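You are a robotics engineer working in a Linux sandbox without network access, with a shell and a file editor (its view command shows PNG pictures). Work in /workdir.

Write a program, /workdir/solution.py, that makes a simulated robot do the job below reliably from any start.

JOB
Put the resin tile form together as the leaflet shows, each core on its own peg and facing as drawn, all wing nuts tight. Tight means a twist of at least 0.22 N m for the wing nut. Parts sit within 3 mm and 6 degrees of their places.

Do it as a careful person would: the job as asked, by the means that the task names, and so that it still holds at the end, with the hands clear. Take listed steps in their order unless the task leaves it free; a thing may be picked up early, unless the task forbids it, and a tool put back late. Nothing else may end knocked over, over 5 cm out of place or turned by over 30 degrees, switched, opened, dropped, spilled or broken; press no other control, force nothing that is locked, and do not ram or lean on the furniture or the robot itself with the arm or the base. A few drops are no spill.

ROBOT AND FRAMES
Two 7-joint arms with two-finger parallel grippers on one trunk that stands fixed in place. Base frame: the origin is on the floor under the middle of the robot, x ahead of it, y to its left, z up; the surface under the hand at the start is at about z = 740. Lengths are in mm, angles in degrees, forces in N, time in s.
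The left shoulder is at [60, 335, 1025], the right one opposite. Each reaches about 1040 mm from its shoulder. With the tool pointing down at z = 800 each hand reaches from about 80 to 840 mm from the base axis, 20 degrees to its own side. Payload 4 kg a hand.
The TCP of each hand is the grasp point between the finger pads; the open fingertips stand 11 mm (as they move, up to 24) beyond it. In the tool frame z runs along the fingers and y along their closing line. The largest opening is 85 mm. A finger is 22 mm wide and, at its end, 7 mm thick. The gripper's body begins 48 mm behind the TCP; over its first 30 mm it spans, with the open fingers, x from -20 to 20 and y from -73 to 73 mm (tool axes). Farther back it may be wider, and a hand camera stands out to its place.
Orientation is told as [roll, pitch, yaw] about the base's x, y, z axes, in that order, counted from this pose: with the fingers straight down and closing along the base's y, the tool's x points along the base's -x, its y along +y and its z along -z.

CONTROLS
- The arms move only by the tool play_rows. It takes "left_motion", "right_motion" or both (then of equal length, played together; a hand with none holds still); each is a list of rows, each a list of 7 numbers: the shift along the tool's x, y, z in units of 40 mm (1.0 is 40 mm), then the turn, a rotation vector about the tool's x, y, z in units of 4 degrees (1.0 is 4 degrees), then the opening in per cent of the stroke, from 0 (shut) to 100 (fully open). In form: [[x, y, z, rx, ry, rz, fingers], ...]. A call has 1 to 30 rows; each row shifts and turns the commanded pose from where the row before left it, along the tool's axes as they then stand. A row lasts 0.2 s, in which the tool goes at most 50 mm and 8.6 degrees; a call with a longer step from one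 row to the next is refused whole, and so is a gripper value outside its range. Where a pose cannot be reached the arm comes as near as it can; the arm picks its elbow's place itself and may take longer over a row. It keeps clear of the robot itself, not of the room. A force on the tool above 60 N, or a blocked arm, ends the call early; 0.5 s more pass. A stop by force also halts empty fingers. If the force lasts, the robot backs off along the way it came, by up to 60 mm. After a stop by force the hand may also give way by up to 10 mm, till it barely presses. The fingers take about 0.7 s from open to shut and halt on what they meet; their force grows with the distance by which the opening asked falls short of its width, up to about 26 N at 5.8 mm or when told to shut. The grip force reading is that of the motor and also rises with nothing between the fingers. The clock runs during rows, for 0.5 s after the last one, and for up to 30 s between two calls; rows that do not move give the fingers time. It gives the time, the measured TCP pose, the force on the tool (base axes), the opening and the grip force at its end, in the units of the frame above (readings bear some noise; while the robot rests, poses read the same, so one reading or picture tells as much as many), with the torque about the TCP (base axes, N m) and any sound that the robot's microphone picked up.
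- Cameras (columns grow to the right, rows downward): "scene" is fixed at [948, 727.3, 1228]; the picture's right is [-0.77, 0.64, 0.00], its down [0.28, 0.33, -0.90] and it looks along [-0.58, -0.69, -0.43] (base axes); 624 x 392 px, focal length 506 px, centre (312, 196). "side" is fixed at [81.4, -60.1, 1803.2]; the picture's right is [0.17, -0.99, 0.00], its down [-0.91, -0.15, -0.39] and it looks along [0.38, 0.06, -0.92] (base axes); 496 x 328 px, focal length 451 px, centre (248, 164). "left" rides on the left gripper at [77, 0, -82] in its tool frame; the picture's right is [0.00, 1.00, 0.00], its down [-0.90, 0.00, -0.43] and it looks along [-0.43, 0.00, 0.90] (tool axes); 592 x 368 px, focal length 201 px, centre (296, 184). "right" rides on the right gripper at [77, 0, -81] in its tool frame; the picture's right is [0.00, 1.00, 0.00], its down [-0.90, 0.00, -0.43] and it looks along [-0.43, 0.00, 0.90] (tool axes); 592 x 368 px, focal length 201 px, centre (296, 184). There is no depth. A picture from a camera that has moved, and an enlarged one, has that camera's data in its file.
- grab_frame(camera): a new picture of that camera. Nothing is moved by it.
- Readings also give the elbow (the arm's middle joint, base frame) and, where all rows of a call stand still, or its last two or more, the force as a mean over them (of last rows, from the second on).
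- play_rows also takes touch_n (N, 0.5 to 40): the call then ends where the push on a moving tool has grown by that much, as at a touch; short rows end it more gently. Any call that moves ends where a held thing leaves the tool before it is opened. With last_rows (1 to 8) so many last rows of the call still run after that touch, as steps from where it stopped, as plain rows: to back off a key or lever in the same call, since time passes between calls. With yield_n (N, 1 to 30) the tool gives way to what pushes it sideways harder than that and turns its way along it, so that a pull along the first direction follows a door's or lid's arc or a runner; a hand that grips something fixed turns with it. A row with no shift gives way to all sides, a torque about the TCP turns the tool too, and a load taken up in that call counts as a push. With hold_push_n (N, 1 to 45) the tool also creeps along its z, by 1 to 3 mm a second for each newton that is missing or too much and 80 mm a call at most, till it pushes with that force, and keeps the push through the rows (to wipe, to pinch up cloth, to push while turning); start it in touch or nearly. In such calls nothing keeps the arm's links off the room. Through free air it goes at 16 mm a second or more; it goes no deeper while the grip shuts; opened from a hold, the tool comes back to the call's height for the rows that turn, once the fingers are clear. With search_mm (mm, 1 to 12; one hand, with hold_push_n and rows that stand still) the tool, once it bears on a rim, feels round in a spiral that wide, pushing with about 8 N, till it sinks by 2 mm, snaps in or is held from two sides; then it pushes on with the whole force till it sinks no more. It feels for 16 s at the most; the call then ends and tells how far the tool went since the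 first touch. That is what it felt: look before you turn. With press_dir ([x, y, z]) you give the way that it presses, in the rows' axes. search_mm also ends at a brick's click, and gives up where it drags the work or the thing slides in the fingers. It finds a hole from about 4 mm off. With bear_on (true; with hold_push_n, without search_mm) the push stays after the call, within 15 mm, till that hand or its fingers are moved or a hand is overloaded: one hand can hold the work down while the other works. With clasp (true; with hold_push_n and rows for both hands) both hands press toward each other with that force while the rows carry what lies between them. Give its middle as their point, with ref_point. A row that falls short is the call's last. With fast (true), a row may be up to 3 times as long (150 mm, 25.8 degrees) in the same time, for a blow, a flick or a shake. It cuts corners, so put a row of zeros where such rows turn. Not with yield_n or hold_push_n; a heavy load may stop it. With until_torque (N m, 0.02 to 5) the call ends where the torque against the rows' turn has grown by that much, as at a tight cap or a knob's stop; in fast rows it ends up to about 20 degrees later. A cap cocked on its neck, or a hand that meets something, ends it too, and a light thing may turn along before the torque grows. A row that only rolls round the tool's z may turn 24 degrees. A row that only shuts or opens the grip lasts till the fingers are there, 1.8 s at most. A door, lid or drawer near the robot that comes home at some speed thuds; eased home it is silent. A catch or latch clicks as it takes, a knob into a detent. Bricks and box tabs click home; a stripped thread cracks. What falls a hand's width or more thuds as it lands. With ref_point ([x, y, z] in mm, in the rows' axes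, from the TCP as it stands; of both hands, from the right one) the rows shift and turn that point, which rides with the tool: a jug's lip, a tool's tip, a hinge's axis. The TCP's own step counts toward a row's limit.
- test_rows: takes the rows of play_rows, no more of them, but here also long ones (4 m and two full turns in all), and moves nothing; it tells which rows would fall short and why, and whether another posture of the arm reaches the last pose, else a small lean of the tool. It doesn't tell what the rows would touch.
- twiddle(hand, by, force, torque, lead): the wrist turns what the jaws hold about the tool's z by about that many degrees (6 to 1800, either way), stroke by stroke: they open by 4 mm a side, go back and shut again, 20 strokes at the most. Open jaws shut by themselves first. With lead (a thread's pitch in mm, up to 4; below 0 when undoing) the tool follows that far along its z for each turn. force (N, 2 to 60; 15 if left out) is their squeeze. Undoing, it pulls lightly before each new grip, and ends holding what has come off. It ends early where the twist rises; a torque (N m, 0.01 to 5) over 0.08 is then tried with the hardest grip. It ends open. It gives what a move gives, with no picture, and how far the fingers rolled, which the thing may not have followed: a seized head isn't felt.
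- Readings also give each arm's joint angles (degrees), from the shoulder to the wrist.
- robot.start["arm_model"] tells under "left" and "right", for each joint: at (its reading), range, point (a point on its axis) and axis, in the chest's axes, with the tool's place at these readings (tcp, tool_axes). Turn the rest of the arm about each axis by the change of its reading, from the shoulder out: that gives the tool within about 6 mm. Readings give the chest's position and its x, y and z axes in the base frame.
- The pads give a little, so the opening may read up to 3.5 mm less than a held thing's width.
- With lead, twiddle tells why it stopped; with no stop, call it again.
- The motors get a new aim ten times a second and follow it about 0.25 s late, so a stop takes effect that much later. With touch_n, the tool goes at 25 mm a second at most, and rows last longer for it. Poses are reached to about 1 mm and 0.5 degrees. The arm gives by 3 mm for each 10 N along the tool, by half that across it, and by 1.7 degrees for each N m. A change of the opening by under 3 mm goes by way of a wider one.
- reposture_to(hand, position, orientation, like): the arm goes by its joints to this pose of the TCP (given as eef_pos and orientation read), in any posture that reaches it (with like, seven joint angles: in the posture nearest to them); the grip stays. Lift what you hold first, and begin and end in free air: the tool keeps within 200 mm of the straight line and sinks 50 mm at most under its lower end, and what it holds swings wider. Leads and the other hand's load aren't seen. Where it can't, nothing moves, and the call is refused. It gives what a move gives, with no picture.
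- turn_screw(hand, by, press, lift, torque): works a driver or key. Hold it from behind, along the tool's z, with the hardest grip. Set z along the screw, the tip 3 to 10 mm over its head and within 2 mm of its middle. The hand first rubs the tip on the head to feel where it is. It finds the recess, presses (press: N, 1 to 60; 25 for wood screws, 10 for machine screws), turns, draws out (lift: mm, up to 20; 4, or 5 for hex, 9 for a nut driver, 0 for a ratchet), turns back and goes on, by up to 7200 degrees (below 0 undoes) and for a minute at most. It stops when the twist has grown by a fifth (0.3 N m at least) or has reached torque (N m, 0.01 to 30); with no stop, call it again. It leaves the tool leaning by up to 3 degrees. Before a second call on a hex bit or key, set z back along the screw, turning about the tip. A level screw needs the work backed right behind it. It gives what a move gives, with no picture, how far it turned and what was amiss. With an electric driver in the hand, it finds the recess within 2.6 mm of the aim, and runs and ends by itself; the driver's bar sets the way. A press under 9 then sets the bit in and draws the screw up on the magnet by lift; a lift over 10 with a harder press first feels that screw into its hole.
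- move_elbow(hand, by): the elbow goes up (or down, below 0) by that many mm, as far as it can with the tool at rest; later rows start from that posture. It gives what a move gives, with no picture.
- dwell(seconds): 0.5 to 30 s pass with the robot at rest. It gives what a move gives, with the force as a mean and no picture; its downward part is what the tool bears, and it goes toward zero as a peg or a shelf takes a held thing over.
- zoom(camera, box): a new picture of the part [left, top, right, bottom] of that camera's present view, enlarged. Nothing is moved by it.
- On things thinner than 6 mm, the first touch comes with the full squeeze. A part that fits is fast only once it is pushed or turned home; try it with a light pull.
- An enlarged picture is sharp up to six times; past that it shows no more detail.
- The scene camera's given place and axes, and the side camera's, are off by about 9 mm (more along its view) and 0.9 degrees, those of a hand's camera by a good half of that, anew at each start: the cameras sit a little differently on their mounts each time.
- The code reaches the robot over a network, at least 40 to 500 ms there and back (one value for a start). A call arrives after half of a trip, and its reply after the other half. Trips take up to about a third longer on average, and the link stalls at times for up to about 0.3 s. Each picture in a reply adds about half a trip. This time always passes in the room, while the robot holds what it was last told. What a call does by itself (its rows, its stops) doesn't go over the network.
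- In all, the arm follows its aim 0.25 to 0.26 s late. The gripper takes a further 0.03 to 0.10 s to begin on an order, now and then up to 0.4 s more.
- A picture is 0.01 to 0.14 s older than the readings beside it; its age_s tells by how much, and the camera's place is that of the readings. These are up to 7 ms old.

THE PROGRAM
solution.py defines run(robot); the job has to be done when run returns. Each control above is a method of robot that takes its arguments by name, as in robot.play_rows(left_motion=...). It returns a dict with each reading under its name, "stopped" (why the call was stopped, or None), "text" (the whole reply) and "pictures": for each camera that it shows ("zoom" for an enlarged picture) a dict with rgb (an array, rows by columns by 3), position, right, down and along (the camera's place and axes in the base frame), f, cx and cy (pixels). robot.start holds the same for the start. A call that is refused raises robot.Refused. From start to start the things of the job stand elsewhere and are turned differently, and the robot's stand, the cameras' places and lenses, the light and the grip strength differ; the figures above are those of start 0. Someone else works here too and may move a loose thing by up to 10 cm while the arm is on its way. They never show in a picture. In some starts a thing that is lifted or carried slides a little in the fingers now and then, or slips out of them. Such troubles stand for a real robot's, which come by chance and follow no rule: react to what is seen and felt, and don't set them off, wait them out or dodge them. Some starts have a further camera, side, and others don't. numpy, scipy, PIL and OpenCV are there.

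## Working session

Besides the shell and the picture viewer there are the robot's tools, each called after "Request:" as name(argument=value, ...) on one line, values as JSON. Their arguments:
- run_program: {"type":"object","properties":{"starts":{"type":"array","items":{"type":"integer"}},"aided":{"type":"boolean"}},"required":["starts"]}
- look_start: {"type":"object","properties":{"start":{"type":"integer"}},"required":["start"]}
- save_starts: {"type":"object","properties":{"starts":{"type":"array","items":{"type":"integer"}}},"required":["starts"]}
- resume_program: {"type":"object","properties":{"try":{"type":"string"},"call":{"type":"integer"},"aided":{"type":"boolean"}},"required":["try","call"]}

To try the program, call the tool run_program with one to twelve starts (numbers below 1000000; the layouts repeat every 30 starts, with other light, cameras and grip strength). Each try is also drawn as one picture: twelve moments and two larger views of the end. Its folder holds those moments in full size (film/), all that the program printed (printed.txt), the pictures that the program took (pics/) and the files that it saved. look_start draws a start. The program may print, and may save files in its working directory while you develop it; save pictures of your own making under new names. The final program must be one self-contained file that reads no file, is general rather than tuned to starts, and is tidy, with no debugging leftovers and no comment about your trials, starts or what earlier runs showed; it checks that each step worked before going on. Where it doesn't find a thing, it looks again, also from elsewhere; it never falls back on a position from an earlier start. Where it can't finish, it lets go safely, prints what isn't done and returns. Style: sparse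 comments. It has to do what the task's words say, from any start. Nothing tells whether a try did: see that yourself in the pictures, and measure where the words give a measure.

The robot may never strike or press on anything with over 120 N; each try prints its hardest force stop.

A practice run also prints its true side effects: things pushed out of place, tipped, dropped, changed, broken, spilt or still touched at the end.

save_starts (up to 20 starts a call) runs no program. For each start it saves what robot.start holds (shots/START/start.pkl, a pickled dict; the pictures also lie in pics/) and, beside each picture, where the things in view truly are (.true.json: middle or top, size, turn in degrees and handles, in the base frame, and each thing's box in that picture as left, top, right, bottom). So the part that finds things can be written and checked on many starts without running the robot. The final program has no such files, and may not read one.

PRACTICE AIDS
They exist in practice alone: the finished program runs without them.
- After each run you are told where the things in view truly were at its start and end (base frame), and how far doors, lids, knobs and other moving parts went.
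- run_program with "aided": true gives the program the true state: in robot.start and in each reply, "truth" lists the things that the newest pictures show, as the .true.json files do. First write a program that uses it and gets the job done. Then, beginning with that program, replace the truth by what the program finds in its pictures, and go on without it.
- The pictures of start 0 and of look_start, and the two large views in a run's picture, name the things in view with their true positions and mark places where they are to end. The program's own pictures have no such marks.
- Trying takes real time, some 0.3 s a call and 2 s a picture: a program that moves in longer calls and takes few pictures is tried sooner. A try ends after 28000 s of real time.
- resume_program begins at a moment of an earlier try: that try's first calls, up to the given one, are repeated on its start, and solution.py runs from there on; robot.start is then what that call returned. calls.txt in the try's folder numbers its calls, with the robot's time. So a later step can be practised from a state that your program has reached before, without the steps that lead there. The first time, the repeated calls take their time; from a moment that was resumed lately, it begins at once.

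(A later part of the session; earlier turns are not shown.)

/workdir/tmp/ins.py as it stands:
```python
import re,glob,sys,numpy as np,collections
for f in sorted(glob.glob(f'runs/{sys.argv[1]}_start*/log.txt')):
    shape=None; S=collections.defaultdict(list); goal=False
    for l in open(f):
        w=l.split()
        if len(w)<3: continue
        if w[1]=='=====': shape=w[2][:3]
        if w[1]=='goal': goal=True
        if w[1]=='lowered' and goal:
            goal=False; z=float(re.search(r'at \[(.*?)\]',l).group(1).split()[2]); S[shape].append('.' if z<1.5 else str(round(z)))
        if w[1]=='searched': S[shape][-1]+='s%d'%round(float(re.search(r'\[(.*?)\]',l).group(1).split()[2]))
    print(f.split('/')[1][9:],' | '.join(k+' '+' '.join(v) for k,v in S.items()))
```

Request:
run_program(starts=[5,10,19,16,18,20,23,24,25,26], aided=true)

```text
start 5: the program ran to its end; ended at 528 s after 330 calls; force stops 0; side effects: none; picture: runs/018_start5/film.png
truly, at the start (base frame, mm): floor liner middle [642.0, 265.0, 766.0], turned 0.0 degrees; grooved wall middle [642.0, 145.0, 772.0], turned 0.0 degrees; clamp bar middle [517.0, 48.0, 760.0], turned -24.0 degrees; grooved wall middle [642.0, 197.0, 772.0], turned 0.0 degrees; clamp bar middle [681.0, 379.0, 756.0], turned 111.0 degrees; divider middle [737.0, -255.0, 768.0], turned -90.0 degrees; divider middle [737.0, -297.0, 768.0], turned -90.0 degrees; divider middle [737.0, -339.0, 768.0], turned -90.0 degrees; divider middle [737.0, -381.0, 768.0], turned -90.0 degrees; divider middle [737.0, -423.0, 768.0], turned -90.0 degrees; red triangle core middle [768.0, -213.0, 775.0], turned 57.0 degrees; green round core middle [506.0, -38.0, 775.0], turned 75.0 degrees; yellow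 diamond core middle [499.0, -509.0, 760.0], turned -82.0 degrees; blue cross core middle [800.0, -136.0, 775.0], turned -21.0 degrees; wing nut middle [813.0, -411.0, 752.0], turned 27.0 degrees; wing nut middle [572.0, -254.0, 764.0], turned -73.0 degrees
truly, at the end (base frame, mm): floor liner middle [659.0, -49.0, 793.0], turned 93.0 degrees; grooved wall middle [642.0, 145.0, 772.0], turned 0.0 degrees; clamp bar middle [517.0, 48.0, 760.0], turned -24.0 degrees; grooved wall middle [642.0, 197.0, 772.0], turned 0.0 degrees; clamp bar middle [681.0, 379.0, 756.0], turned 111.0 degrees; divider middle [737.0, -255.0, 768.0], turned -90.0 degrees; divider middle [737.0, -297.0, 768.0], turned -90.0 degrees; divider middle [737.0, -339.0, 768.0], turned -90.0 degrees; divider middle [737.0, -381.0, 768.0], turned -90.0 degrees; divider middle [737.0, -423.0, 768.0], turned -90.0 degrees; red triangle core middle [768.0, -213.0, 775.0], turned 57.0 degrees; green round core middle [506.0, -38.0, 775.0], turned 75.0 degrees; yellow diamond core middle [499.0, -509.0, 760.0], turned -82.0 degrees; blue cross core middle [800.0, -136.0, 775.0], turned -21.0 degrees; wing nut middle [813.0, -411.0, 752.0], turned 27.0 degrees; wing nut middle [572.0, -254.0, 764.0], turned -73.0 degrees
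Stopped: a liner could not be put in its place
While clearing the hands: there is no place to put it down
While clearing the hands: there is no place to put it down
Not done: 1 x liner, 2 x wall, 1 x red core, 1 x green core, 1 x yellow core, 1 x blue core, 2 x clamp bar, 5 x divider, 4 x wing nut.

start 10: the program ran to its end; ended at 2310 s after 1130 calls; force stops 0; side effects: none; picture: runs/018_start10/film.png
truly, at the start (base frame, mm): floor liner middle [492.0, 365.0, 766.0], turned 0.0 degrees; grooved wall middle [338.0, -7.0, 772.0], turned -77.0 degrees; clamp bar middle [511.0, 489.0, 756.0], turned -146.0 degrees; grooved wall middle [664.0, 123.0, 757.0], turned -92.0 degrees; clamp bar middle [678.0, 360.0, 755.0], turned -70.0 degrees; divider middle [587.0, -155.0, 768.0], turned -90.0 degrees; divider middle [587.0, -197.0, 768.0], turned -90.0 degrees; divider middle [587.0, -239.0, 768.0], turned -90.0 degrees; divider middle [587.0, -281.0, 768.0], turned -90.0 degrees; divider middle [587.0, -323.0, 768.0], turned -90.0 degrees; red triangle core middle [449.0, -352.0, 775.0], turned 9.0 degrees; green round core middle [519.0, -400.0, 760.0], turned 144.0 degrees; yellow diamond core middle [356.0, -233.0, 775.0], turned 33.0 degrees; blue cross core middle [694.0, -250.0, 754.0], turned 179.0 degrees; wing nut middle [677.0, -91.0, 746.0], turned 80.0 degrees; wing nut middle [339.0, -278.0, 764.0], turned -163.0 degrees
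truly, at the end (base frame, mm): floor liner middle [510.0, 52.0, 774.0], turned -90.0 degrees; grooved wall middle [474.0, 53.0, 787.0], turned -90.0 degrees; clamp bar middle [511.0, -65.0, 809.0], turned -90.0 degrees; grooved wall middle [548.0, 53.0, 787.0], turned 90.0 degrees; clamp bar middle [510.0, 169.0, 809.0], turned -92.0 degrees; divider middle [510.0, 152.0, 791.0], turned -90.0 degrees; divider middle [510.0, 103.0, 791.0], turned -90.0 degrees; divider middle [511.0, 53.0, 791.0], turned -90.0 degrees; divider middle [510.0, 3.0, 791.0], turned -89.0 degrees; divider middle [511.0, -47.0, 791.0], turned -90.0 degrees; red triangle core middle [511.0, 125.0, 798.0], turned -90.0 degrees; green round core middle [511.0, 76.0, 798.0], turned -179.0 degrees; yellow diamond core middle [511.0, 27.0, 798.0], turned 179.0 degrees; blue cross core middle [510.0, -23.0, 798.0], turned 89.0 degrees; wing nut middle [547.0, 169.0, 823.0], turned -115.0 degrees; wing nut middle [475.0, 169.0, 823.0], turned -149.0 degrees
The form is put together and the wing nuts are tight.

start 19: the program ran to its end; ended at 2257 s after 1243 calls; force stops 0; side effects: none; picture: runs/018_start19/film.png
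truly, at the start (base frame, mm): floor liner middle [492.0, 415.0, 766.0], turned 0.0 degrees; grooved wall middle [492.0, 295.0, 772.0], turned 0.0 degrees; clamp bar middle [370.0, 552.0, 753.0], turned 59.0 degrees; grooved wall middle [512.0, 328.0, 772.0], turned 179.0 degrees; clamp bar middle [612.0, 533.0, 756.0], turned -119.0 degrees; divider middle [587.0, -105.0, 768.0], turned -90.0 degrees; divider middle [587.0, -147.0, 768.0], turned -90.0 degrees; divider middle [587.0, -189.0, 768.0], turned -90.0 degrees; divider middle [587.0, -231.0, 768.0], turned -90.0 degrees; divider middle [587.0, -273.0, 768.0], turned -90.0 degrees; red triangle core middle [690.0, -310.0, 752.0], turned -179.0 degrees; green round core middle [313.0, 111.0, 760.0], turned -26.0 degrees; yellow diamond core middle [369.0, -187.0, 775.0], turned 42.0 degrees; blue cross core middle [349.0, -43.0, 775.0], turned -148.0 degrees; wing nut middle [414.0, 169.0, 764.0], turned -36.0 degrees; wing nut middle [380.0, -370.0, 749.0], turned -16.0 degrees
truly, at the end (base frame, mm): floor liner middle [511.0, 98.0, 774.0], turned -91.0 degrees; grooved wall middle [548.0, 98.0, 787.0], turned 89.0 degrees; clamp bar middle [510.0, -19.0, 809.0], turned -92.0 degrees; grooved wall middle [475.0, 99.0, 787.0], turned -91.0 degrees; clamp bar middle [513.0, 216.0, 809.0], turned 89.0 degrees; divider middle [513.0, 198.0, 791.0], turned -91.0 degrees; divider middle [513.0, 148.0, 791.0], turned -91.0 degrees; divider middle [512.0, 99.0, 791.0], turned -91.0 degrees; divider middle [512.0, 49.0, 791.0], turned -91.0 degrees; divider middle [509.0, -1.0, 791.0], turned -92.0 degrees; red triangle core middle [512.0, 170.0, 798.0], turned -91.0 degrees; green round core middle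 [512.0, 123.0, 798.0], turned 1.0 degrees; yellow diamond core middle [512.0, 73.0, 798.0], turned 179.0 degrees; blue cross core middle [510.0, 23.0, 798.0], turned 89.0 degrees; wing nut middle [549.0, 215.0, 823.0], turned -161.0 degrees; wing nut middle [475.0, -18.0, 823.0], turned 24.0 degrees
The form is put together and the wing nuts are tight.

start 16: the program ran to its end; ended at 2881 s after 1753 calls; force stops 0; side effects: none; picture: runs/018_start16/film.png
truly, at the start (base frame, mm): floor liner middle [542.0, 265.0, 766.0], turned 0.0 degrees; grooved wall middle [497.0, 139.0, 772.0], turned 173.0 degrees; clamp bar middle [476.0, 388.0, 754.0], turned 70.0 degrees; grooved wall middle [542.0, 197.0, 772.0], turned 0.0 degrees; clamp bar middle [728.0, 381.0, 745.0], turned 25.0 degrees; divider middle [637.0, -255.0, 768.0], turned -90.0 degrees; divider middle [637.0, -297.0, 768.0], turned -90.0 degrees; divider middle [637.0, -339.0, 768.0], turned -90.0 degrees; divider middle [637.0, -381.0, 768.0], turned -90.0 degrees; divider middle [637.0, -423.0, 768.0], turned -90.0 degrees; red triangle core middle [541.0, -417.0, 775.0], turned -90.0 degrees; green round core middle [436.0, -294.0, 775.0], turned 110.0 degrees; yellow diamond core middle [437.0, -537.0, 760.0], turned -4.0 degrees; blue cross core middle [654.0, -178.0, 775.0], turned 9.0 degrees; wing nut middle [470.0, -412.0, 764.0], turned -135.0 degrees; wing nut middle [666.0, -496.0, 749.0], turned -148.0 degrees
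truly, at the end (base frame, mm): floor liner middle [561.0, -50.0, 774.0], turned -90.0 degrees; grooved wall middle [598.0, -51.0, 787.0], turned 89.0 degrees; clamp bar middle [563.0, 66.0, 809.0], turned 90.0 degrees; grooved wall middle [525.0, -49.0, 787.0], turned -90.0 degrees; clamp bar middle [560.0, -166.0, 809.0], turned 89.0 degrees; divider middle [561.0, 50.0, 791.0], turned 89.0 degrees; divider middle [561.0, 0.0, 791.0], turned 89.0 degrees; divider middle [561.0, -50.0, 791.0], turned -91.0 degrees; divider middle [560.0, -100.0, 791.0], turned -91.0 degrees; divider middle [559.0, -150.0, 791.0], turned -91.0 degrees; red triangle core middle [561.0, 21.0, 798.0], turned -90.0 degrees; green round core middle [562.0, -25.0, 798.0], turned 90.0 degrees; yellow diamond core middle [560.0, -76.0, 798.0], turned -1.0 degrees; blue cross core middle [561.0, -126.0, 798.0], turned 90.0 degrees; wing nut middle [598.0, 66.0, 823.0], turned -17.0 degrees; wing nut middle [526.0, 67.0, 823.0], turned 139.0 degrees
The form is put together and the wing nuts are tight.

start 18: the program ran to its end; ended at 3081 s after 1342 calls; force stops 0; side effects: none; picture: runs/018_start18/film.png
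truly, at the start (base frame, mm): floor liner middle [542.0, 265.0, 766.0], turned 0.0 degrees; grooved wall middle [511.0, 142.0, 772.0], turned -177.0 degrees; clamp bar middle [429.0, 421.0, 745.0], turned 20.0 degrees; grooved wall middle [542.0, 197.0, 772.0], turned 0.0 degrees; clamp bar middle [568.0, 373.0, 759.0], turned -29.0 degrees; divider middle [637.0, -255.0, 768.0], turned -90.0 degrees; divider middle [637.0, -297.0, 768.0], turned -90.0 degrees; divider middle [637.0, -339.0, 768.0], turned -90.0 degrees; divider middle [637.0, -381.0, 768.0], turned -90.0 degrees; divider middle [637.0, -423.0, 768.0], turned -90.0 degrees; red triangle core middle [502.0, -517.0, 760.0], turned 31.0 degrees; green round core middle [427.0, -322.0, 775.0], turned -146.0 degrees; yellow diamond core middle [359.0, -316.0, 760.0], turned -45.0 degrees; blue cross core middle [731.0, -321.0, 760.0], turned -112.0 degrees; wing nut middle [371.0, -489.0, 749.0], turned 95.0 degrees; wing nut middle [369.0, -432.0, 749.0], turned 119.0 degrees
truly, at the end (base frame, mm): floor liner middle [561.0, -51.0, 774.0], turned -90.0 degrees; grooved wall middle [598.0, -50.0, 787.0], turned 90.0 degrees; clamp bar middle [561.0, -167.0, 809.0], turned -91.0 degrees; grooved wall middle [525.0, -49.0, 787.0], turned -90.0 degrees; clamp bar middle [562.0, 68.0, 809.0], turned 89.0 degrees; divider middle [562.0, 50.0, 791.0], turned -91.0 degrees; divider middle [562.0, 0.0, 791.0], turned 89.0 degrees; divider middle [562.0, -49.0, 791.0], turned 89.0 degrees; divider middle [562.0, -99.0, 791.0], turned -91.0 degrees; divider middle [562.0, -150.0, 791.0], turned -91.0 degrees; red triangle core middle [562.0, 23.0, 798.0], turned -91.0 degrees; green round core middle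 [562.0, -25.0, 798.0], turned 1.0 degrees; yellow diamond core middle [562.0, -75.0, 798.0], turned 179.0 degrees; blue cross core middle [562.0, -124.0, 798.0], turned 89.0 degrees; wing nut middle [597.0, -167.0, 823.0], turned 84.0 degrees; wing nut middle [527.0, 67.0, 823.0], turned 174.0 degrees
The form is put together and the wing nuts are tight.

start 20: the program ran to its end; ended at 2422 s after 1133 calls; force stops 0; side effects: none; picture: runs/018_start20/film.png
truly, at the start (base frame, mm): floor liner middle [542.0, 265.0, 766.0], turned 0.0 degrees; grooved wall middle [575.0, 138.0, 772.0], turned 4.0 degrees; clamp bar middle [466.0, 397.0, 755.0], turned -2.0 degrees; grooved wall middle [542.0, 197.0, 772.0], turned 0.0 degrees; clamp bar middle [688.0, 354.0, 760.0], turned -124.0 degrees; divider middle [637.0, -255.0, 768.0], turned -90.0 degrees; divider middle [637.0, -297.0, 768.0], turned -90.0 degrees; divider middle [637.0, -339.0, 768.0], turned -90.0 degrees; divider middle [637.0, -381.0, 768.0], turned -90.0 degrees; divider middle [637.0, -423.0, 768.0], turned -90.0 degrees; red triangle core middle [673.0, -192.0, 775.0], turned 68.0 degrees; green round core middle [424.0, -151.0, 775.0], turned 76.0 degrees; yellow diamond core middle [486.0, -226.0, 775.0], turned 170.0 degrees; blue cross core middle [458.0, -55.0, 775.0], turned -64.0 degrees; wing nut middle [508.0, -370.0, 764.0], turned 78.0 degrees; wing nut middle [648.0, -483.0, 749.0], turned -141.0 degrees
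truly, at the end (base frame, mm): floor liner middle [562.0, -49.0, 774.0], turned -90.0 degrees; grooved wall middle [599.0, -48.0, 787.0], turned 90.0 degrees; clamp bar middle [562.0, -166.0, 809.0], turned -90.0 degrees; grooved wall middle [525.0, -48.0, 787.0], turned -90.0 degrees; clamp bar middle [563.0, 68.0, 809.0], turned -90.0 degrees; divider middle [564.0, 52.0, 791.0], turned -91.0 degrees; divider middle [564.0, 2.0, 791.0], turned -91.0 degrees; divider middle [562.0, -48.0, 791.0], turned 90.0 degrees; divider middle [563.0, -98.0, 791.0], turned -91.0 degrees; divider middle [562.0, -148.0, 791.0], turned -91.0 degrees; red triangle core middle [563.0, 22.0, 798.0], turned -90.0 degrees; green round core middle [562.0, -25.0, 798.0], turned 91.0 degrees; yellow diamond core middle [562.0, -73.0, 798.0], turned 180.0 degrees; blue cross core middle [561.0, -124.0, 798.0], turned -92.0 degrees; wing nut middle [599.0, 68.0, 823.0], turned 115.0 degrees; wing nut middle [598.0, -166.0, 823.0], turned -2.0 degrees
The form is put together and the wing nuts are tight.

start 23: the program ran to its end; ended at 2444 s after 1160 calls; force stops 0; side effects: none; picture: runs/018_start23/film.png
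truly, at the start (base frame, mm): floor liner middle [492.0, 415.0, 766.0], turned 0.0 degrees; grooved wall middle [642.0, 136.0, 772.0], turned -100.0 degrees; clamp bar middle [389.0, 168.0, 760.0], turned -151.0 degrees; grooved wall middle [551.0, 576.0, 757.0], turned 167.0 degrees; clamp bar middle [624.0, 330.0, 760.0], turned 89.0 degrees; divider middle [587.0, -105.0, 768.0], turned -90.0 degrees; divider middle [587.0, -147.0, 768.0], turned -90.0 degrees; divider middle [587.0, -189.0, 768.0], turned -90.0 degrees; divider middle [587.0, -231.0, 768.0], turned -90.0 degrees; divider middle [587.0, -273.0, 768.0], turned -90.0 degrees; red triangle core middle [311.0, -95.0, 760.0], turned -117.0 degrees; green round core middle [365.0, -62.0, 775.0], turned 0.0 degrees; yellow diamond core middle [682.0, -229.0, 760.0], turned -169.0 degrees; blue cross core middle [524.0, -234.0, 775.0], turned -161.0 degrees; wing nut middle [448.0, -97.0, 764.0], turned 4.0 degrees; wing nut middle [334.0, -199.0, 764.0], turned -155.0 degrees
truly, at the end (base frame, mm): floor liner middle [513.0, 100.0, 774.0], turned -91.0 degrees; grooved wall middle [550.0, 101.0, 787.0], turned 89.0 degrees; clamp bar middle [514.0, 217.0, 809.0], turned -91.0 degrees; grooved wall middle [476.0, 102.0, 787.0], turned -90.0 degrees; clamp bar middle [511.0, -15.0, 809.0], turned -90.0 degrees; divider middle [513.0, 201.0, 791.0], turned 89.0 degrees; divider middle [513.0, 151.0, 791.0], turned 89.0 degrees; divider middle [513.0, 101.0, 791.0], turned 89.0 degrees; divider middle [514.0, 51.0, 791.0], turned 89.0 degrees; divider middle [511.0, 2.0, 791.0], turned -90.0 degrees; red triangle core middle [513.0, 173.0, 798.0], turned -91.0 degrees; green round core middle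 [513.0, 126.0, 798.0], turned -89.0 degrees; yellow diamond core middle [513.0, 76.0, 798.0], turned -91.0 degrees; blue cross core middle [512.0, 25.0, 798.0], turned -1.0 degrees; wing nut middle [550.0, 217.0, 823.0], turned -127.0 degrees; wing nut middle [478.0, 218.0, 823.0], turned 61.0 degrees
The form is put together and the wing nuts are tight.

start 24: the program ran to its end; ended at 2568 s after 1305 calls; force stops 0; side effects: none; picture: runs/018_start24/film.png
truly, at the start (base frame, mm): floor liner middle [592.0, 215.0, 766.0], turned 0.0 degrees; grooved wall middle [592.0, 95.0, 772.0], turned 0.0 degrees; clamp bar middle [497.0, -36.0, 760.0], turned 145.0 degrees; grooved wall middle [592.0, 147.0, 772.0], turned 0.0 degrees; clamp bar middle [770.0, 258.0, 756.0], turned -126.0 degrees; divider middle [687.0, -305.0, 768.0], turned -90.0 degrees; divider middle [687.0, -347.0, 768.0], turned -90.0 degrees; divider middle [687.0, -389.0, 768.0], turned -90.0 degrees; divider middle [687.0, -431.0, 768.0], turned -90.0 degrees; divider middle [687.0, -473.0, 768.0], turned -90.0 degrees; red triangle core middle [472.0, -210.0, 775.0], turned -149.0 degrees; green round core middle [590.0, -578.0, 760.0], turned -171.0 degrees; yellow diamond core middle [487.0, -356.0, 775.0], turned 63.0 degrees; blue cross core middle [565.0, -438.0, 775.0], turned 96.0 degrees; wing nut middle [441.0, -266.0, 764.0], turned 103.0 degrees; wing nut middle [733.0, -273.0, 764.0], turned -31.0 degrees
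truly, at the end (base frame, mm): floor liner middle [612.0, -101.0, 774.0], turned 90.0 degrees; grooved wall middle [649.0, -101.0, 787.0], turned 90.0 degrees; clamp bar middle [613.0, 14.0, 809.0], turned 90.0 degrees; grooved wall middle [575.0, -101.0, 787.0], turned -90.0 degrees; clamp bar middle [612.0, -218.0, 809.0], turned -90.0 degrees; divider middle [614.0, -2.0, 791.0], turned -90.0 degrees; divider middle [613.0, -52.0, 791.0], turned -90.0 degrees; divider middle [612.0, -102.0, 791.0], turned -90.0 degrees; divider middle [612.0, -152.0, 791.0], turned -90.0 degrees; divider middle [610.0, -201.0, 791.0], turned -89.0 degrees; red triangle core middle [612.0, -30.0, 798.0], turned -90.0 degrees; green round core middle [612.0, -77.0, 798.0], turned 91.0 degrees; yellow diamond core middle [611.0, -127.0, 798.0], turned -180.0 degrees; blue cross core middle [611.0, -178.0, 798.0], turned -90.0 degrees; wing nut middle [648.0, 15.0, 823.0], turned 52.0 degrees; wing nut middle [575.0, -219.0, 823.0], turned -41.0 degrees
The form is put together and the wing nuts are tight.

start 25: the program ran to its end; ended at 1936 s after 1006 calls; force stops 0; side effects: none; picture: runs/018_start25/film.png
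truly, at the start (base frame, mm): floor liner middle [492.0, 265.0, 766.0], turned 0.0 degrees; grooved wall middle [492.0, 145.0, 772.0], turned 0.0 degrees; clamp bar middle [373.0, 422.0, 745.0], turned 145.0 degrees; grooved wall middle [492.0, 197.0, 772.0], turned 0.0 degrees; clamp bar middle [537.0, 379.0, 758.0], turned 4.0 degrees; divider middle [587.0, -255.0, 768.0], turned -90.0 degrees; divider middle [587.0, -297.0, 768.0], turned -90.0 degrees; divider middle [587.0, -339.0, 768.0], turned -90.0 degrees; divider middle [587.0, -381.0, 768.0], turned -90.0 degrees; divider middle [587.0, -423.0, 768.0], turned -90.0 degrees; red triangle core middle [332.0, -193.0, 775.0], turned -172.0 degrees; green round core middle [389.0, -28.0, 775.0], turned 95.0 degrees; yellow diamond core middle [488.0, -384.0, 775.0], turned 151.0 degrees; blue cross core middle [672.0, -332.0, 760.0], turned -49.0 degrees; wing nut middle [392.0, -95.0, 764.0], turned 95.0 degrees; wing nut middle [485.0, -251.0, 764.0], turned -17.0 degrees
truly, at the end (base frame, mm): floor liner middle [513.0, -49.0, 774.0], turned -90.0 degrees; grooved wall middle [549.0, -48.0, 787.0], turned 90.0 degrees; clamp bar middle [512.0, -165.0, 809.0], turned -90.0 degrees; grooved wall middle [476.0, -48.0, 787.0], turned -90.0 degrees; clamp bar middle [513.0, 68.0, 809.0], turned 90.0 degrees; divider middle [511.0, 53.0, 791.0], turned -90.0 degrees; divider middle [511.0, 2.0, 791.0], turned -90.0 degrees; divider middle [514.0, -48.0, 791.0], turned -91.0 degrees; divider middle [511.0, -98.0, 791.0], turned 90.0 degrees; divider middle [513.0, -148.0, 791.0], turned -91.0 degrees; red triangle core middle [513.0, 24.0, 798.0], turned -89.0 degrees; green round core middle [512.0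, -24.0, 798.0], turned -179.0 degrees; yellow diamond core middle [512.0, -73.0, 798.0], turned 0.0 degrees; blue cross core middle [513.0, -123.0, 798.0], turned -90.0 degrees; wing nut middle [549.0, 68.0, 823.0], turned 171.0 degrees; wing nut middle [477.0, 68.0, 823.0], turned 16.0 degrees
The form is put together and the wing nuts are tight.

start 26: the program ran to its end; ended at 1818 s after 913 calls; force stops 0; side effects: none; picture: runs/018_start26/film.png
truly, at the start (base frame, mm): floor liner middle [542.0, 265.0, 766.0], turned 0.0 degrees; grooved wall middle [396.0, 87.0, 772.0], turned 87.0 degrees; clamp bar middle [572.0, 207.0, 760.0], turned -95.0 degrees; grooved wall middle [608.0, 400.0, 757.0], turned 174.0 degrees; clamp bar middle [576.0, 160.0, 760.0], turned -100.0 degrees; divider middle [637.0, -255.0, 768.0], turned -90.0 degrees; divider middle [637.0, -297.0, 768.0], turned -90.0 degrees; divider middle [637.0, -339.0, 768.0], turned -90.0 degrees; divider middle [637.0, -381.0, 768.0], turned -90.0 degrees; divider middle [637.0, -423.0, 768.0], turned -90.0 degrees; red triangle core middle [394.0, -236.0, 775.0], turned 137.0 degrees; green round core middle [455.0, -402.0, 775.0], turned 16.0 degrees; yellow diamond core middle [714.0, -409.0, 760.0], turned 130.0 degrees; blue cross core middle [682.0, -189.0, 775.0], turned -3.0 degrees; wing nut middle [419.0, -286.0, 764.0], turned 163.0 degrees; wing nut middle [411.0, -498.0, 749.0], turned 47.0 degrees
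truly, at the end (base frame, mm): floor liner middle [561.0, -49.0, 774.0], turned -90.0 degrees; grooved wall middle [598.0, -50.0, 787.0], turned 90.0 degrees; clamp bar middle [561.0, -168.0, 809.0], turned 90.0 degrees; grooved wall middle [524.0, -51.0, 787.0], turned -90.0 degrees; clamp bar middle [562.0, 67.0, 809.0], turned -91.0 degrees; divider middle [561.0, 50.0, 791.0], turned -89.0 degrees; divider middle [560.0, 0.0, 791.0], turned -89.0 degrees; divider middle [559.0, -50.0, 791.0], turned -89.0 degrees; divider middle [561.0, -101.0, 791.0], turned -89.0 degrees; divider middle [561.0, -151.0, 791.0], turned -89.0 degrees; red triangle core middle [561.0, 22.0, 798.0], turned -90.0 degrees; green round core middle [561.0, -25.0, 798.0], turned 87.0 degrees; yellow diamond core middle [561.0, -75.0, 798.0], turned -180.0 degrees; blue cross core middle [560.0, -125.0, 798.0], turned 180.0 degrees; wing nut middle [597.0, 67.0, 823.0], turned 140.0 degrees; wing nut middle [525.0, -167.0, 823.0], turned 51.0 degrees
The form is put together and the wing nuts are tight.
```

```bash
cd /workdir; grep -h "END real" runs/018_start*/log.txt | cut -c1-160; awk '$1>=125' runs/018_start5/log.txt | grep -vE "candidate|found |settle" | cut -c1-210 | head -70
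```

```text
2310 END real 3807.30 calls 1130 cpu 283.70 rss 285 {'play_rows': 2685, 'test_rows': 242, 'zoom': 295}
2881 END real 4753.37 calls 1753 cpu 360.93 rss 285 {'play_rows': 3315, 'test_rows': 323, 'zoom': 325}
3080 END real 4753.22 calls 1342 cpu 324.16 rss 284 {'play_rows': 3341, 'test_rows': 359, 'zoom': 416}
2256 END real 4138.61 calls 1243 cpu 318.24 rss 283 {'play_rows': 3024, 'test_rows': 214, 'zoom': 247}
2422 END real 3828.85 calls 1133 cpu 293.21 rss 285 {'play_rows': 2640, 'test_rows': 279, 'zoom': 313}
2444 END real 4078.98 calls 1160 cpu 300.85 rss 284 {'play_rows': 2913, 'test_rows': 257, 'zoom': 291}
2568 END real 4539.72 calls 1305 cpu 303.71 rss 285 {'play_rows': 3380, 'test_rows': 258, 'zoom': 301}
1936 END real 3429.21 calls 1006 cpu 252.92 rss 286 {'play_rows': 2494, 'test_rows': 174, 'zoom': 226}
1818 END real 3103.44 calls 913 cpu 241.58 rss 283 {'play_rows': 2166, 'test_rows': 178, 'zoom': 220}
528 END real 1122.52 calls 330 cpu 224.25 rss 285 {'play_rows': 268, 'test_rows': 68, 'zoom': 267}
left_eef_pos: [454.4, 70.8, 1029.0]
left_orientation: [0.0, 0.0, 0.1]
left_ft_force: [-0.3, -
left_eef_pos: [452.1, -5.2, 1091.5]
left_orientation: [-25.9, 19.7, 130.4]
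left_ft_force: [1
left_eef_pos: [379.8, 479.0, 1029.6]
left_orientation: [-0.1, 0.1, 89.9]
left_ft_force: [0.
126     elbow [146.00 -344.00 1436.00] [-6.00 12.00 3.00 76.00 -1.00 92.00 99.00] [151.00 95.00 -80.00 72.00] off 0.53
126   travel right [772.2 -381.7 1066.6]v[1 -20]-105 12 0 True 0
129     elbow [356.00 -352.00 1322.00] [-4.00 45.00 6.00 38.00 -8.00 77.00 83.00] [38.00 79.00 -71.00 65.00] off 0.81
129   travel right [728.3 -492.5 1147.8]v[-23 -17]-165 11 0 True 0
133     elbow [346.00 -319.00 1333.00] [3.00 42.00 26.00 34.00 1.00 85.00 28.00] [28.00 91.00 -15.00 45.00] off 0.99
133   travel right [448.7 -445.7 973.0]v[-4 -20]-180 12 0 True 0
137     elbow [101.00 -333.00 1444.00] [5.00 6.00 25.00 120.00 -9.00 36.00 26.00] [116.00 42.00 18.00 34.00] off 0.50
137   travel right [430.3 -582.5 1038.8]v[-8 -18]-180 9 0 True 0
140     elbow [116.00 -345.00 1443.00] [-9.00 7.00 32.00 105.00 -12.00 50.00 47.00] [191.00 53.00 -11.00 47.00] off 0.77
140   travel right [630.0 -579.2 1041.9]v[-6 -19]-180 9 0 True 0
143     elbow [274.00 -364.00 1384.00] [-7.00 31.00 30.00 72.00 -22.00 62.00 39.00] [132.00 63.00 -6.00 53.00] off 1.53
143 board [662.8 -49.5 770.0]^[0.0 0.0]0.1 [966.8 -73.8 877.2]^[0.9 -60.2]-89.0
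143 ===== liner [0.00 0.00 4.00] 0
143   travel right [380.0 -480.0 1030.0]v[0 -0]-90 13 0 True 0
177     elbow [114.00 -348.00 1442.00] [-13.00 8.00 14.00 102.00 -2.00 71.00 118.00] [205.00 75.00 -92.00 66.00] off 1.58
177   travel left [658.9 441.0 960.6]v[-20 2]75 11 0 True 0
180     elbow [378.00 440.00 1276.00] [-18.00 53.00 4.00 42.00 -21.00 95.00 126.00] [51.00 92.00 114.00 85.00] off 0.31
180   travel left [707.3 217.6 947.7]v[-2 -20]60 10 0 True 0
184     elbow [307.00 257.00 1356.00] [17.00 38.00 13.00 74.00 -10.00 49.00 117.00] [145.00 53.00 87.00 42.00] off 3.49
184   locate liner 14 (0.71/882 0.71/893 0.71/893)
184 located liner [642.3 265.8 766.0]^[0.0 -0.0]-179.9 0.71 moved (0.56 0.22) true[-0.3 -0.8 0.0]y0t0 #4
184 plan left 2.88 3 grasp [-3.6 0.0 20.5]v[0 -10]0 54 tool [645.9 265.8 786.5]v[-0 10]-180
184   travel left [652.9 265.8 825.9]v[-0 10]-180 16 0 True 0
194     elbow [414.00 212.00 1222.00] [20.00 61.00 37.00 54.00 -31.00 83.00 11.00] [78.00 81.00 -19.00 65.00] off 0.77
194 last look 0.98 (0.10 0.00) true[-0.2 -0.7 0.0]y0t0 #5
197   bearings [-0.3 1.3 1.7]^[0.0 -0.0]0.2
201 gripped 53.90 54 [0.0 -0.8 -2.0]^[-0.1 0.1]0.2 F[-0.8 0.1 0.3]T[-0.01 -0.04 0.01]
203   travel left [662.6 -45.3 893.0]v[-10 -0]-90 32 0 True 0
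211     elbow [353.00 89.00 1200.00] [41.00 65.00 51.00 36.00 -55.00 88.00 -103.00] [30.00 81.00 -126.00 71.00] off 1.74
211 in hand 53.30 0.44 [1.5 0.5 -1.5][0.2 1.2 0.2] | slid 0.97 [0.2 0.8 3.1][0.4 4.7 -0.2] true[0.1 0.5 3.1]y90t5 TAKEN[0.2 0.8 3.1][0.4 4.7 -0.2] #6
211 goal 3 0.47 [661.6 -42.9 799.1]v[-15 -0]-90
214   raised elbow left 45.58 19.72 (0.67 0.51) (2.99 0.32) None t: 214.2
left_eef_pos: [660.3, -43.5, 893.7]
left_orientation: [-0.1, -10.0, -89.6]
left_ft_force: [
214   travel left [661.6 -42.9 837.1]v[-15 -0]-90 8 0 True 0
215   stop call 128 stopped in row 1 (left hand): the held thing left the tool; the commanded pose is now the measured one
215 PRINT liner: stopped in row 1 (left hand): the held thing left the tool; the commanded pose is now the measured one; trying again
215 ===== liner [0.00 0.00 4.00] 1
216   travel left [521.6 -58.9 897.8]v[6 -28]-165 13 0 True 0
220     elbow [157.00 68.00 1339.00] [71.00 42.00 30.00 86.00 8.00 42.00 -70.00] [185.00 63.00 -106.00 26.00] off 1.40
220   travel left [633.6 -25.4 944.3]v[0 -0]165 10 0 True 0
224     elbow [370.00 155.00 1247.00] [30.00 59.00 -5.00 30.00 4.00 91.00 -18.00] [21.00 94.00 -24.00 66.00] off 10.71
224   locate liner 14 (0.97/1586 0.97/1586 0.97/1586 0.56/622 0.37/167)
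224 located liner [675.6 -46.5 788.5]^[-0.1 26.6]-93.0 0.97 moved (33.34 26.81) true[-0.6 -0.5 -0.5]y87t27 #7
224   travel left [517.2 -38.8 935.2]v[-11 -17]165 8 0 True 0
231     elbow [235.00 208.00 1388.00] [36.00 31.00 -6.00 90.00 10.00 40.00 -33.00] [211.00 47.00 -56.00 34.00] off 1.94
231   travel left [596.9 6.2 969.9]v[0 -0]-165 9 0 True 0
234     elbow [333.00 174.00 1302.00] [31.00 49.00 -0.00 46.00 0.00 86.00 -46.00] [57.00 88.00 -58.00 67.00] off 0.66
234   locate liner 14 (0.97/1714 0.97/1714 0.97/1714 0.97/1714 0.41/296)
234 located liner [675.5 -46.5 789.0]^[-0.0 26.9]-93.0 0.97 moved (0.54 0.28) true[-0.5 -0.5 -1.0]y87t27 #8
234 plan right 7.68 3 grasp [12.0 0.0 20.9]v[0 30]180 54 tool [681.8 -58.3 809.0]v[30 15]78
234   travel left [380.0 480.0 1030.0]v[0 -0]90 16 0 True 0
244     elbow [73.00 536.00 1395.00] [-83.00 30.00 -86.00 101.00 31.00 78.00 81.00] [200.00 75.00 92.00 66.00] off 75.74
244   travel right [691.4 -77.7 842.6]v[30 15]78 22 0 True 0
251     elbow [456.00 -242.00 1144.00] [13.00 73.00 27.00 27.00 -56.00 97.00 -103.00] [13.00 92.00 115.00 83.00] off 0.79
251 last look 0.89 (0.13 0.01) true[-0.5 -0.4 -1.0]y87t27 #9
254   bearings [0.9 -0.8 -0.7]^[0.1 -0.2]-0.4
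259   resync right [-3.1 1.7 -8.5]^[0.6 -0.0]-0.5
259 gripped 25.30 54 [-3.1 1.7 -8.5]^[0.6 -0.0]-0.5 F[-2.5 -1.2 9.6]T[-0.06 0.85 0.51]
261   resync right [-1.2 0.3 -1.0]^[1.0 -0.1]-0.7
```

```bash
cd /workdir; for s in 10 19 16 18 20 23 24 25 26; do echo "== $s: attempts $(grep -c '=====' runs/018_start$s/log.txt)"; grep -E "PRINT|SOUND|hub missed|NOT located|no view|drag |cannot meet|meeting seen|scan" runs/018_start$s/log.txt | cut -c1-130 | head -24; done; python tmp/ins.py 018
```

```text
== 10: attempts 26
1090 PRINT clamp bar: stopped in row 1 (left hand): the held thing left the tool; the commanded pose is now the measured one; tryi
1262 PRINT wing nut: the fingers did not close on it; trying again
2044 PRINT wing nut: the fingers did not close on it; trying again
2310 PRINT The form is put together and the wing nuts are tight.
== 19: attempts 30
412 SOUND thud
412 PRINT divider: stopped in row 29 (right hand): the held thing left the tool; the commanded pose is now the measured one; tryin
421 NOT located divider 14 0.32 #24
465 PRINT divider: it seems to have been moved; trying again
475 NOT located divider 14 0.15 #29
1431 PRINT wing nut: the fingers did not close on it; trying again
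1801 PRINT wing nut: stopped in row 7 (right hand): the held thing left the tool; the commanded pose is now the measured one; tryi
2256 PRINT The form is put together and the wing nuts are tight.
== 16: attempts 34
821 PRINT divider: the right hand finds no way; trying again
1119 PRINT divider: the right hand finds no way; trying again
1300 PRINT divider: the right hand finds no way; trying again
2522 hub missed 0.00
2881 PRINT The form is put together and the wing nuts are tight.
== 18: attempts 31
266 PRINT liner: stopped in row 7 (left hand): the held thing left the tool; the commanded pose is now the measured one; trying ag
277 NOT located liner 14 0.17 #6
2235 PRINT wing nut: the fingers did not close on it; trying again
2263 PRINT wing nut: the fingers did not close on it; trying again
2291 PRINT wing nut: the fingers did not close on it; trying again
2320 PRINT wing nut: the fingers did not close on it; trying again
3080 PRINT The form is put together and the wing nuts are tight.
== 20: attempts 25
334 PRINT wall: stopped in row 7 (right hand): the held thing left the tool; the commanded pose is now the measured one; trying ag
850 SOUND thud
850 PRINT red core: stopped in row 14 (right hand): the held thing left the tool; the commanded pose is now the measured one; tryi
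859 NOT located red core 14 0.23 #47
1856 PRINT wing nut: the fingers did not close on it; trying again
1882 PRINT wing nut: the fingers did not close on it; trying again
1910 PRINT wing nut: the fingers did not close on it; trying again
1946 PRINT wing nut: stopped in row 5 (right hand): the held thing left the tool; the commanded pose is now the measured one; tryi
1954 NOT located wing nut 14 0.29 #107
2422 PRINT The form is put together and the wing nuts are tight.
== 23: attempts 28
1610 hub missed 34.10
1686 hub missed 0.00
1766 hub missed 24.00
2129 PRINT wing nut: stopped in row 28 (right hand): the held thing left the tool; the commanded pose is now the measured one; try
2139 NOT located wing nut 14 0.23 #107
2191 PRINT wing nut: stopped in row 1 (left hand): the held thing left the tool; the commanded pose is now the measured one; tryin
2444 PRINT The form is put together and the wing nuts are tight.
== 24: attempts 29
774 PRINT divider: it seems to have been moved; trying again
820 PRINT divider: the fingers did not close on it; trying again
867 PRINT red core: it seems to have been moved; trying again
875 NOT located red core 14 0.00 #54
2568 PRINT The form is put together and the wing nuts are tight.
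== 25: attempts 21
1663 hub missed 0.00
1936 PRINT The form is put together and the wing nuts are tight.
== 26: attempts 20
1377 PRINT wing nut: the fingers did not close on it; trying again
1818 PRINT The form is put together and the wing nuts are tight.
10 lin 17s-1 | wal 37s0 . | div 26s0 25s0 . 25s0 . | red 10 11 . | gre 11 12 11 11 . | yel 10s-1 | blu . | cla .s1 . | win 12 7 6 6
16 lin . | wal 33s0 57 58 57 58 58 58 57 58 57 57 58 58 56 33s0 | div 30s4 26s1 26s1 26s0 26s0 27s26 . . 34s8 35s9 36s9 . | red 9 10 9 9s8 . | gre 10 10 . | yel . | blu . | cla 8s-1 23s1 | win 11 10 5 13
18 lin 18s0 | wal 57 5s5 58 58 57 57 27s0 58 56 . | div 26s0 26s20 . 26s0 27s0 26s0 | red 11 12 10 10s-1 | gre 11 11 11 10 12 12 11s9 12s6 12s12 13s11 11s1 | yel . | blu . | cla 24s0 . | win 14s4 6 14s6 6
19 lin . | wal 58 . 58 58 9s0 | div 27s0 26s0 . . 24s-1 | red . | gre . | yel . | blu . | cla 23s0 24s0 | win 13s-3 13s4 6 6
20 lin 19s0 | wal 55 57 . 53 57 8s0 | div . . . . . | red 9 10 . | gre 10 11 11 11 . | yel 9s0 | blu 11s1 | cla 22s0 . | win 13 6 6 5
23 lin 10s0 | wal 57 . 57 . | div 26s1 25s0 3s3 26s0 27s1 4s3 | red 11 11 10 10s9 10s-1 | gre . | yel . | blu 2s1 | cla 22s-1 22s0 | win 13s4 14s8 6 7
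24 lin 4s0 | wal 48s0 . | div 26s1 27s1 25s1 . . 25s1 | red 11 11 . | gre 12 11 12 2s0 | yel 12s1 | blu . | cla 23s0 .s-1 | win 14s6 7 14s7 7
25 lin 17s-1 | wal 30s0 43s0 | div 26s0 26s0 25s0 25s1 . | red 10 . | gre 10 11 11 9 11 11 11s8 10s10 . | yel . | blu . | cla . . | win 13s6 6 6 13s5
26 lin . | wal . . | div . . . . . | red . | gre . | yel . | blu . | cla 3s-2 . | win 6 6 6 6
5 lin 20s18 19s19
```

```bash
cd /workdir; awk '$1+0>=259 && $1+0<600' runs/018_start5/log.txt | grep -vE "candidate|found |settle|elbow|travel|bearings|  locate" | cut -c1-200 | head -48; python - <<'E'
import cv2,numpy as np
ims=[cv2.imread(f'/workdir/runs/018_start5/d{n:03d}.jpg') for n in (8,)]
ims=[cv2.resize(i,(1400,int(i.shape[0]*1400/i.shape[1]))) for i in ims]
cv2.imwrite('/workdir/tmp/v.jpg',np.vstack(ims))
E
```

```text
259   resync right [-3.1 1.7 -8.5]^[0.6 -0.0]-0.5
259 gripped 25.30 54 [-3.1 1.7 -8.5]^[0.6 -0.0]-0.5 F[-2.5 -1.2 9.6]T[-0.06 0.85 0.51]
261   resync right [-1.2 0.3 -1.0]^[1.0 -0.1]-0.7
262   resync right [2.7 -3.6 7.2]^[-0.7 0.4]0.6
262 PRINT liner: the fingers did not close on it; trying again
262 ===== liner [0.00 0.00 4.00] 2
271 located liner [693.4 -47.0 783.6]^[0.4 20.6]-91.3 0.95 moved (18.73 6.49) true[-0.4 0.0 -0.6]y89t21 #10
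278   resync right [1.4 -4.1 -4.0]^[0.3 -1.2]0.4
282 located liner [693.6 -46.9 783.6]^[0.4 20.6]-91.3 0.96 moved (0.17 0.08) true[-0.6 -0.1 -0.6]y89t21 #11
282 plan right 7.41 3 grasp [52.0 0.0 20.9]v[-0 30]180 54 tool [697.1 -99.0 804.0]v[30 10]81
292 last look 0.86 (0.05 0.01) true[-0.5 -0.0 -0.6]y89t21 #12
300 gripped 54.70 54 [-0.7 -0.4 0.6]^[0.3 0.4]-0.0 F[1.3 -0.5 0.6]T[0.00 0.02 -0.01]
304   stop call 182 stopped in row 7 (right hand): the held thing left the tool; the commanded pose is now the measured one
304 PRINT liner: stopped in row 7 (right hand): the held thing left the tool; the commanded pose is now the measured one; trying again
304 ===== liner [0.00 0.00 4.00] 3
313 located liner [689.5 -52.3 784.5]^[0.4 22.5]-91.3 0.97 moved (26.40 22.64) true[-0.5 -0.7 -0.5]y89t23 #13
324 located liner [689.5 -52.4 784.5]^[0.5 22.4]-91.3 0.93 moved (0.05 0.12) true[-0.5 -0.6 -0.5]y89t23 #14
324 plan right 7.79 3 grasp [52.0 0.0 20.9]v[-0 30]180 54 tool [693.7 -104.4 804.7]v[30 11]81
335 last look 0.79 (0.09 0.02) true[-0.5 -0.5 -0.5]y89t23 #15
343 gripped 54.80 54 [-0.5 0.2 1.0]^[0.3 -0.2]0.3 F[-0.3 0.2 0.9]T[-0.04 -0.01 -0.02]
347 in hand 54.80 0.22 [-0.1 -0.5 -0.6][-0.3 0.2 0.1] | slid 0.37 [-11.6 1.0 -5.9][-0.2 -10.8 0.1] true[-0.4 4.5 -0.7]y94t7  #16
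347 goal 3 2.87 [662.7 -100.4 794.2]v[30 0]90
355   stop call 215 stopped in row 6 (right hand): the force on the tool changed by as much as was asked; the commanded pose now lies on the row's line, as far along as the tool got
355 lowered True at [0.6 0.3 19.9]^[0.1 0.4]0.1 F[-0.6 1.1 0.7]T[0.02 0.00 -0.05]
364   stop call 216 stopped in row 3 (right hand): it sank and bears again, or is held from two sides; the commanded pose is now the measured one
364 searched [-0.7 4.9 18.2]^[-0.0 -0.5]-1.1 F[0.4 -0.4 -0.4]T[0.00 0.05 0.00] stopped in row 3 (right hand): it sank and bears again, or is held from two sides; the commanded pose is now the measured
367 in hand 54.80 0.23 [-0.1 -0.2 -1.0][-0.3 -0.2 0.2] | slid 0.37 [-9.8 1.3 -4.8][-0.4 -9.1 -0.1] true[-0.4 4.4 -0.5]y94t7  #17
367 goal 3 2.87 [662.7 -100.4 794.2]v[30 0]90
375   stop call 225 stopped in row 8 (right hand): the force on the tool changed by as much as was asked; the commanded pose now lies on the row's line, as far along as the tool got
375 lowered True at [-0.4 0.3 19.4]^[-0.0 0.2]0.2 F[1.0 -0.7 0.7]T[0.03 -0.02 -0.02]
382   stop call 226 stopped in row 3 (right hand): it sank and bears again, or is held from two sides; the commanded pose is now the measured one
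382 searched [1.4 0.3 18.8]^[1.0 0.1]-1.8 F[-0.4 0.4 -0.3]T[-0.05 -0.01 0.00] stopped in row 3 (right hand): it sank and bears again, or is held from two sides; the commanded pose is now the measured 
386 in hand 54.20 0.18 [0.6 1.1 -1.0][-0.2 -0.3 0.0] | slid 0.42 [-6.0 1.1 -6.1][-0.6 -7.6 -0.6] true[-1.7 3.5 -1.6]y93t7 TAKEN[-6.0 1.1 -6.1][-0.6 -7.6 -0.6] #18
386 in hand 54.20 0.33 [-0.3 -0.0 0.1][-0.1 0.0 0.0] | slid 0.45 [2.8 2.8 6.1][-2.4 5.2 -1.4] true[4.2 2.3 4.3]y93t7  #19
386 in hand 54.20 0.33 [-0.1 0.0 0.2][-0.1 -0.0 0.1] | slid 0.45 [3.1 2.7 6.0][-2.4 5.2 -1.4] true[4.5 2.3 4.2]y93t7  #20
386 PRINT liner: there is no place to put it down; trying again
386 ===== liner [0.00 0.00 4.00] 4
394 in hand 54.20 0.33 [-0.1 0.0 0.1][-0.1 -0.0 0.1] | slid 0.46 [3.3 2.7 5.8][-2.4 5.3 -1.4] true[4.6 2.3 4.1]y93t7  #21
394 in hand 54.20 0.37 [0.0 -0.0 0.0][-0.1 0.0 0.1] | slid 0.59 [3.5 2.6 5.6][-2.4 5.3 -1.4] true[4.7 2.3 4.0]y93t7 TAKEN[3.5 2.6 5.6][-2.4 5.3 -1.4] #22
394 PRINT liner: there is no place to put it down; trying again
394 ===== liner [0.00 0.00 4.00] 5
401 in hand 54.20 0.53 [0.2 -0.2 -0.2][-0.7 0.1 0.4] | slid 0.57 [0.4 -0.3 -0.4][-1.5 0.2 0.8] true[1.2 -0.4 -1.6]y93t7  #23
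401 in hand 54.20 0.54 [0.3 -0.2 -0.3][-0.7 0.1 0.4] | slid 0.57 [0.5 -0.3 -0.5][-1.3 0.1 0.7] true[1.0 -0.2 -1.5]y93t7  #24
401 PRINT liner: there is no place to put it down; trying again
401 ===== liner [0.00 0.00 4.00] 6
409 in hand 54.20 0.58 [0.3 -0.2 -0.2][-0.8 0.1 0.4] | slid 0.61 [0.4 -0.3 -0.4][-1.3 0.2 0.7] true[0.7 -0.0 -1.2]y93t7  #25
409 in hand 54.20 0.62 [0.3 -0.1 -0.2][-0.7 0.1 0.4] | slid 0.63 [0.3 -0.2 -0.3][-1.0 0.1 0.5] true[0.4 0.2 -0.9]y93t7  #26
409 PRINT liner: there is no place to put it down; trying again
```

```bash
cd /workdir; python - <<'E'
import cv2,numpy as np
ims=[cv2.imread(f'/workdir/runs/018_start5/d{n:03d}.jpg') for n in (13,16,25)]
ims=[cv2.resize(i[:,:1184],(1000,310)) for i in ims]
cv2.imwrite('/workdir/tmp/v.jpg',np.vstack(ims))
E
```

```text
(no output)
```

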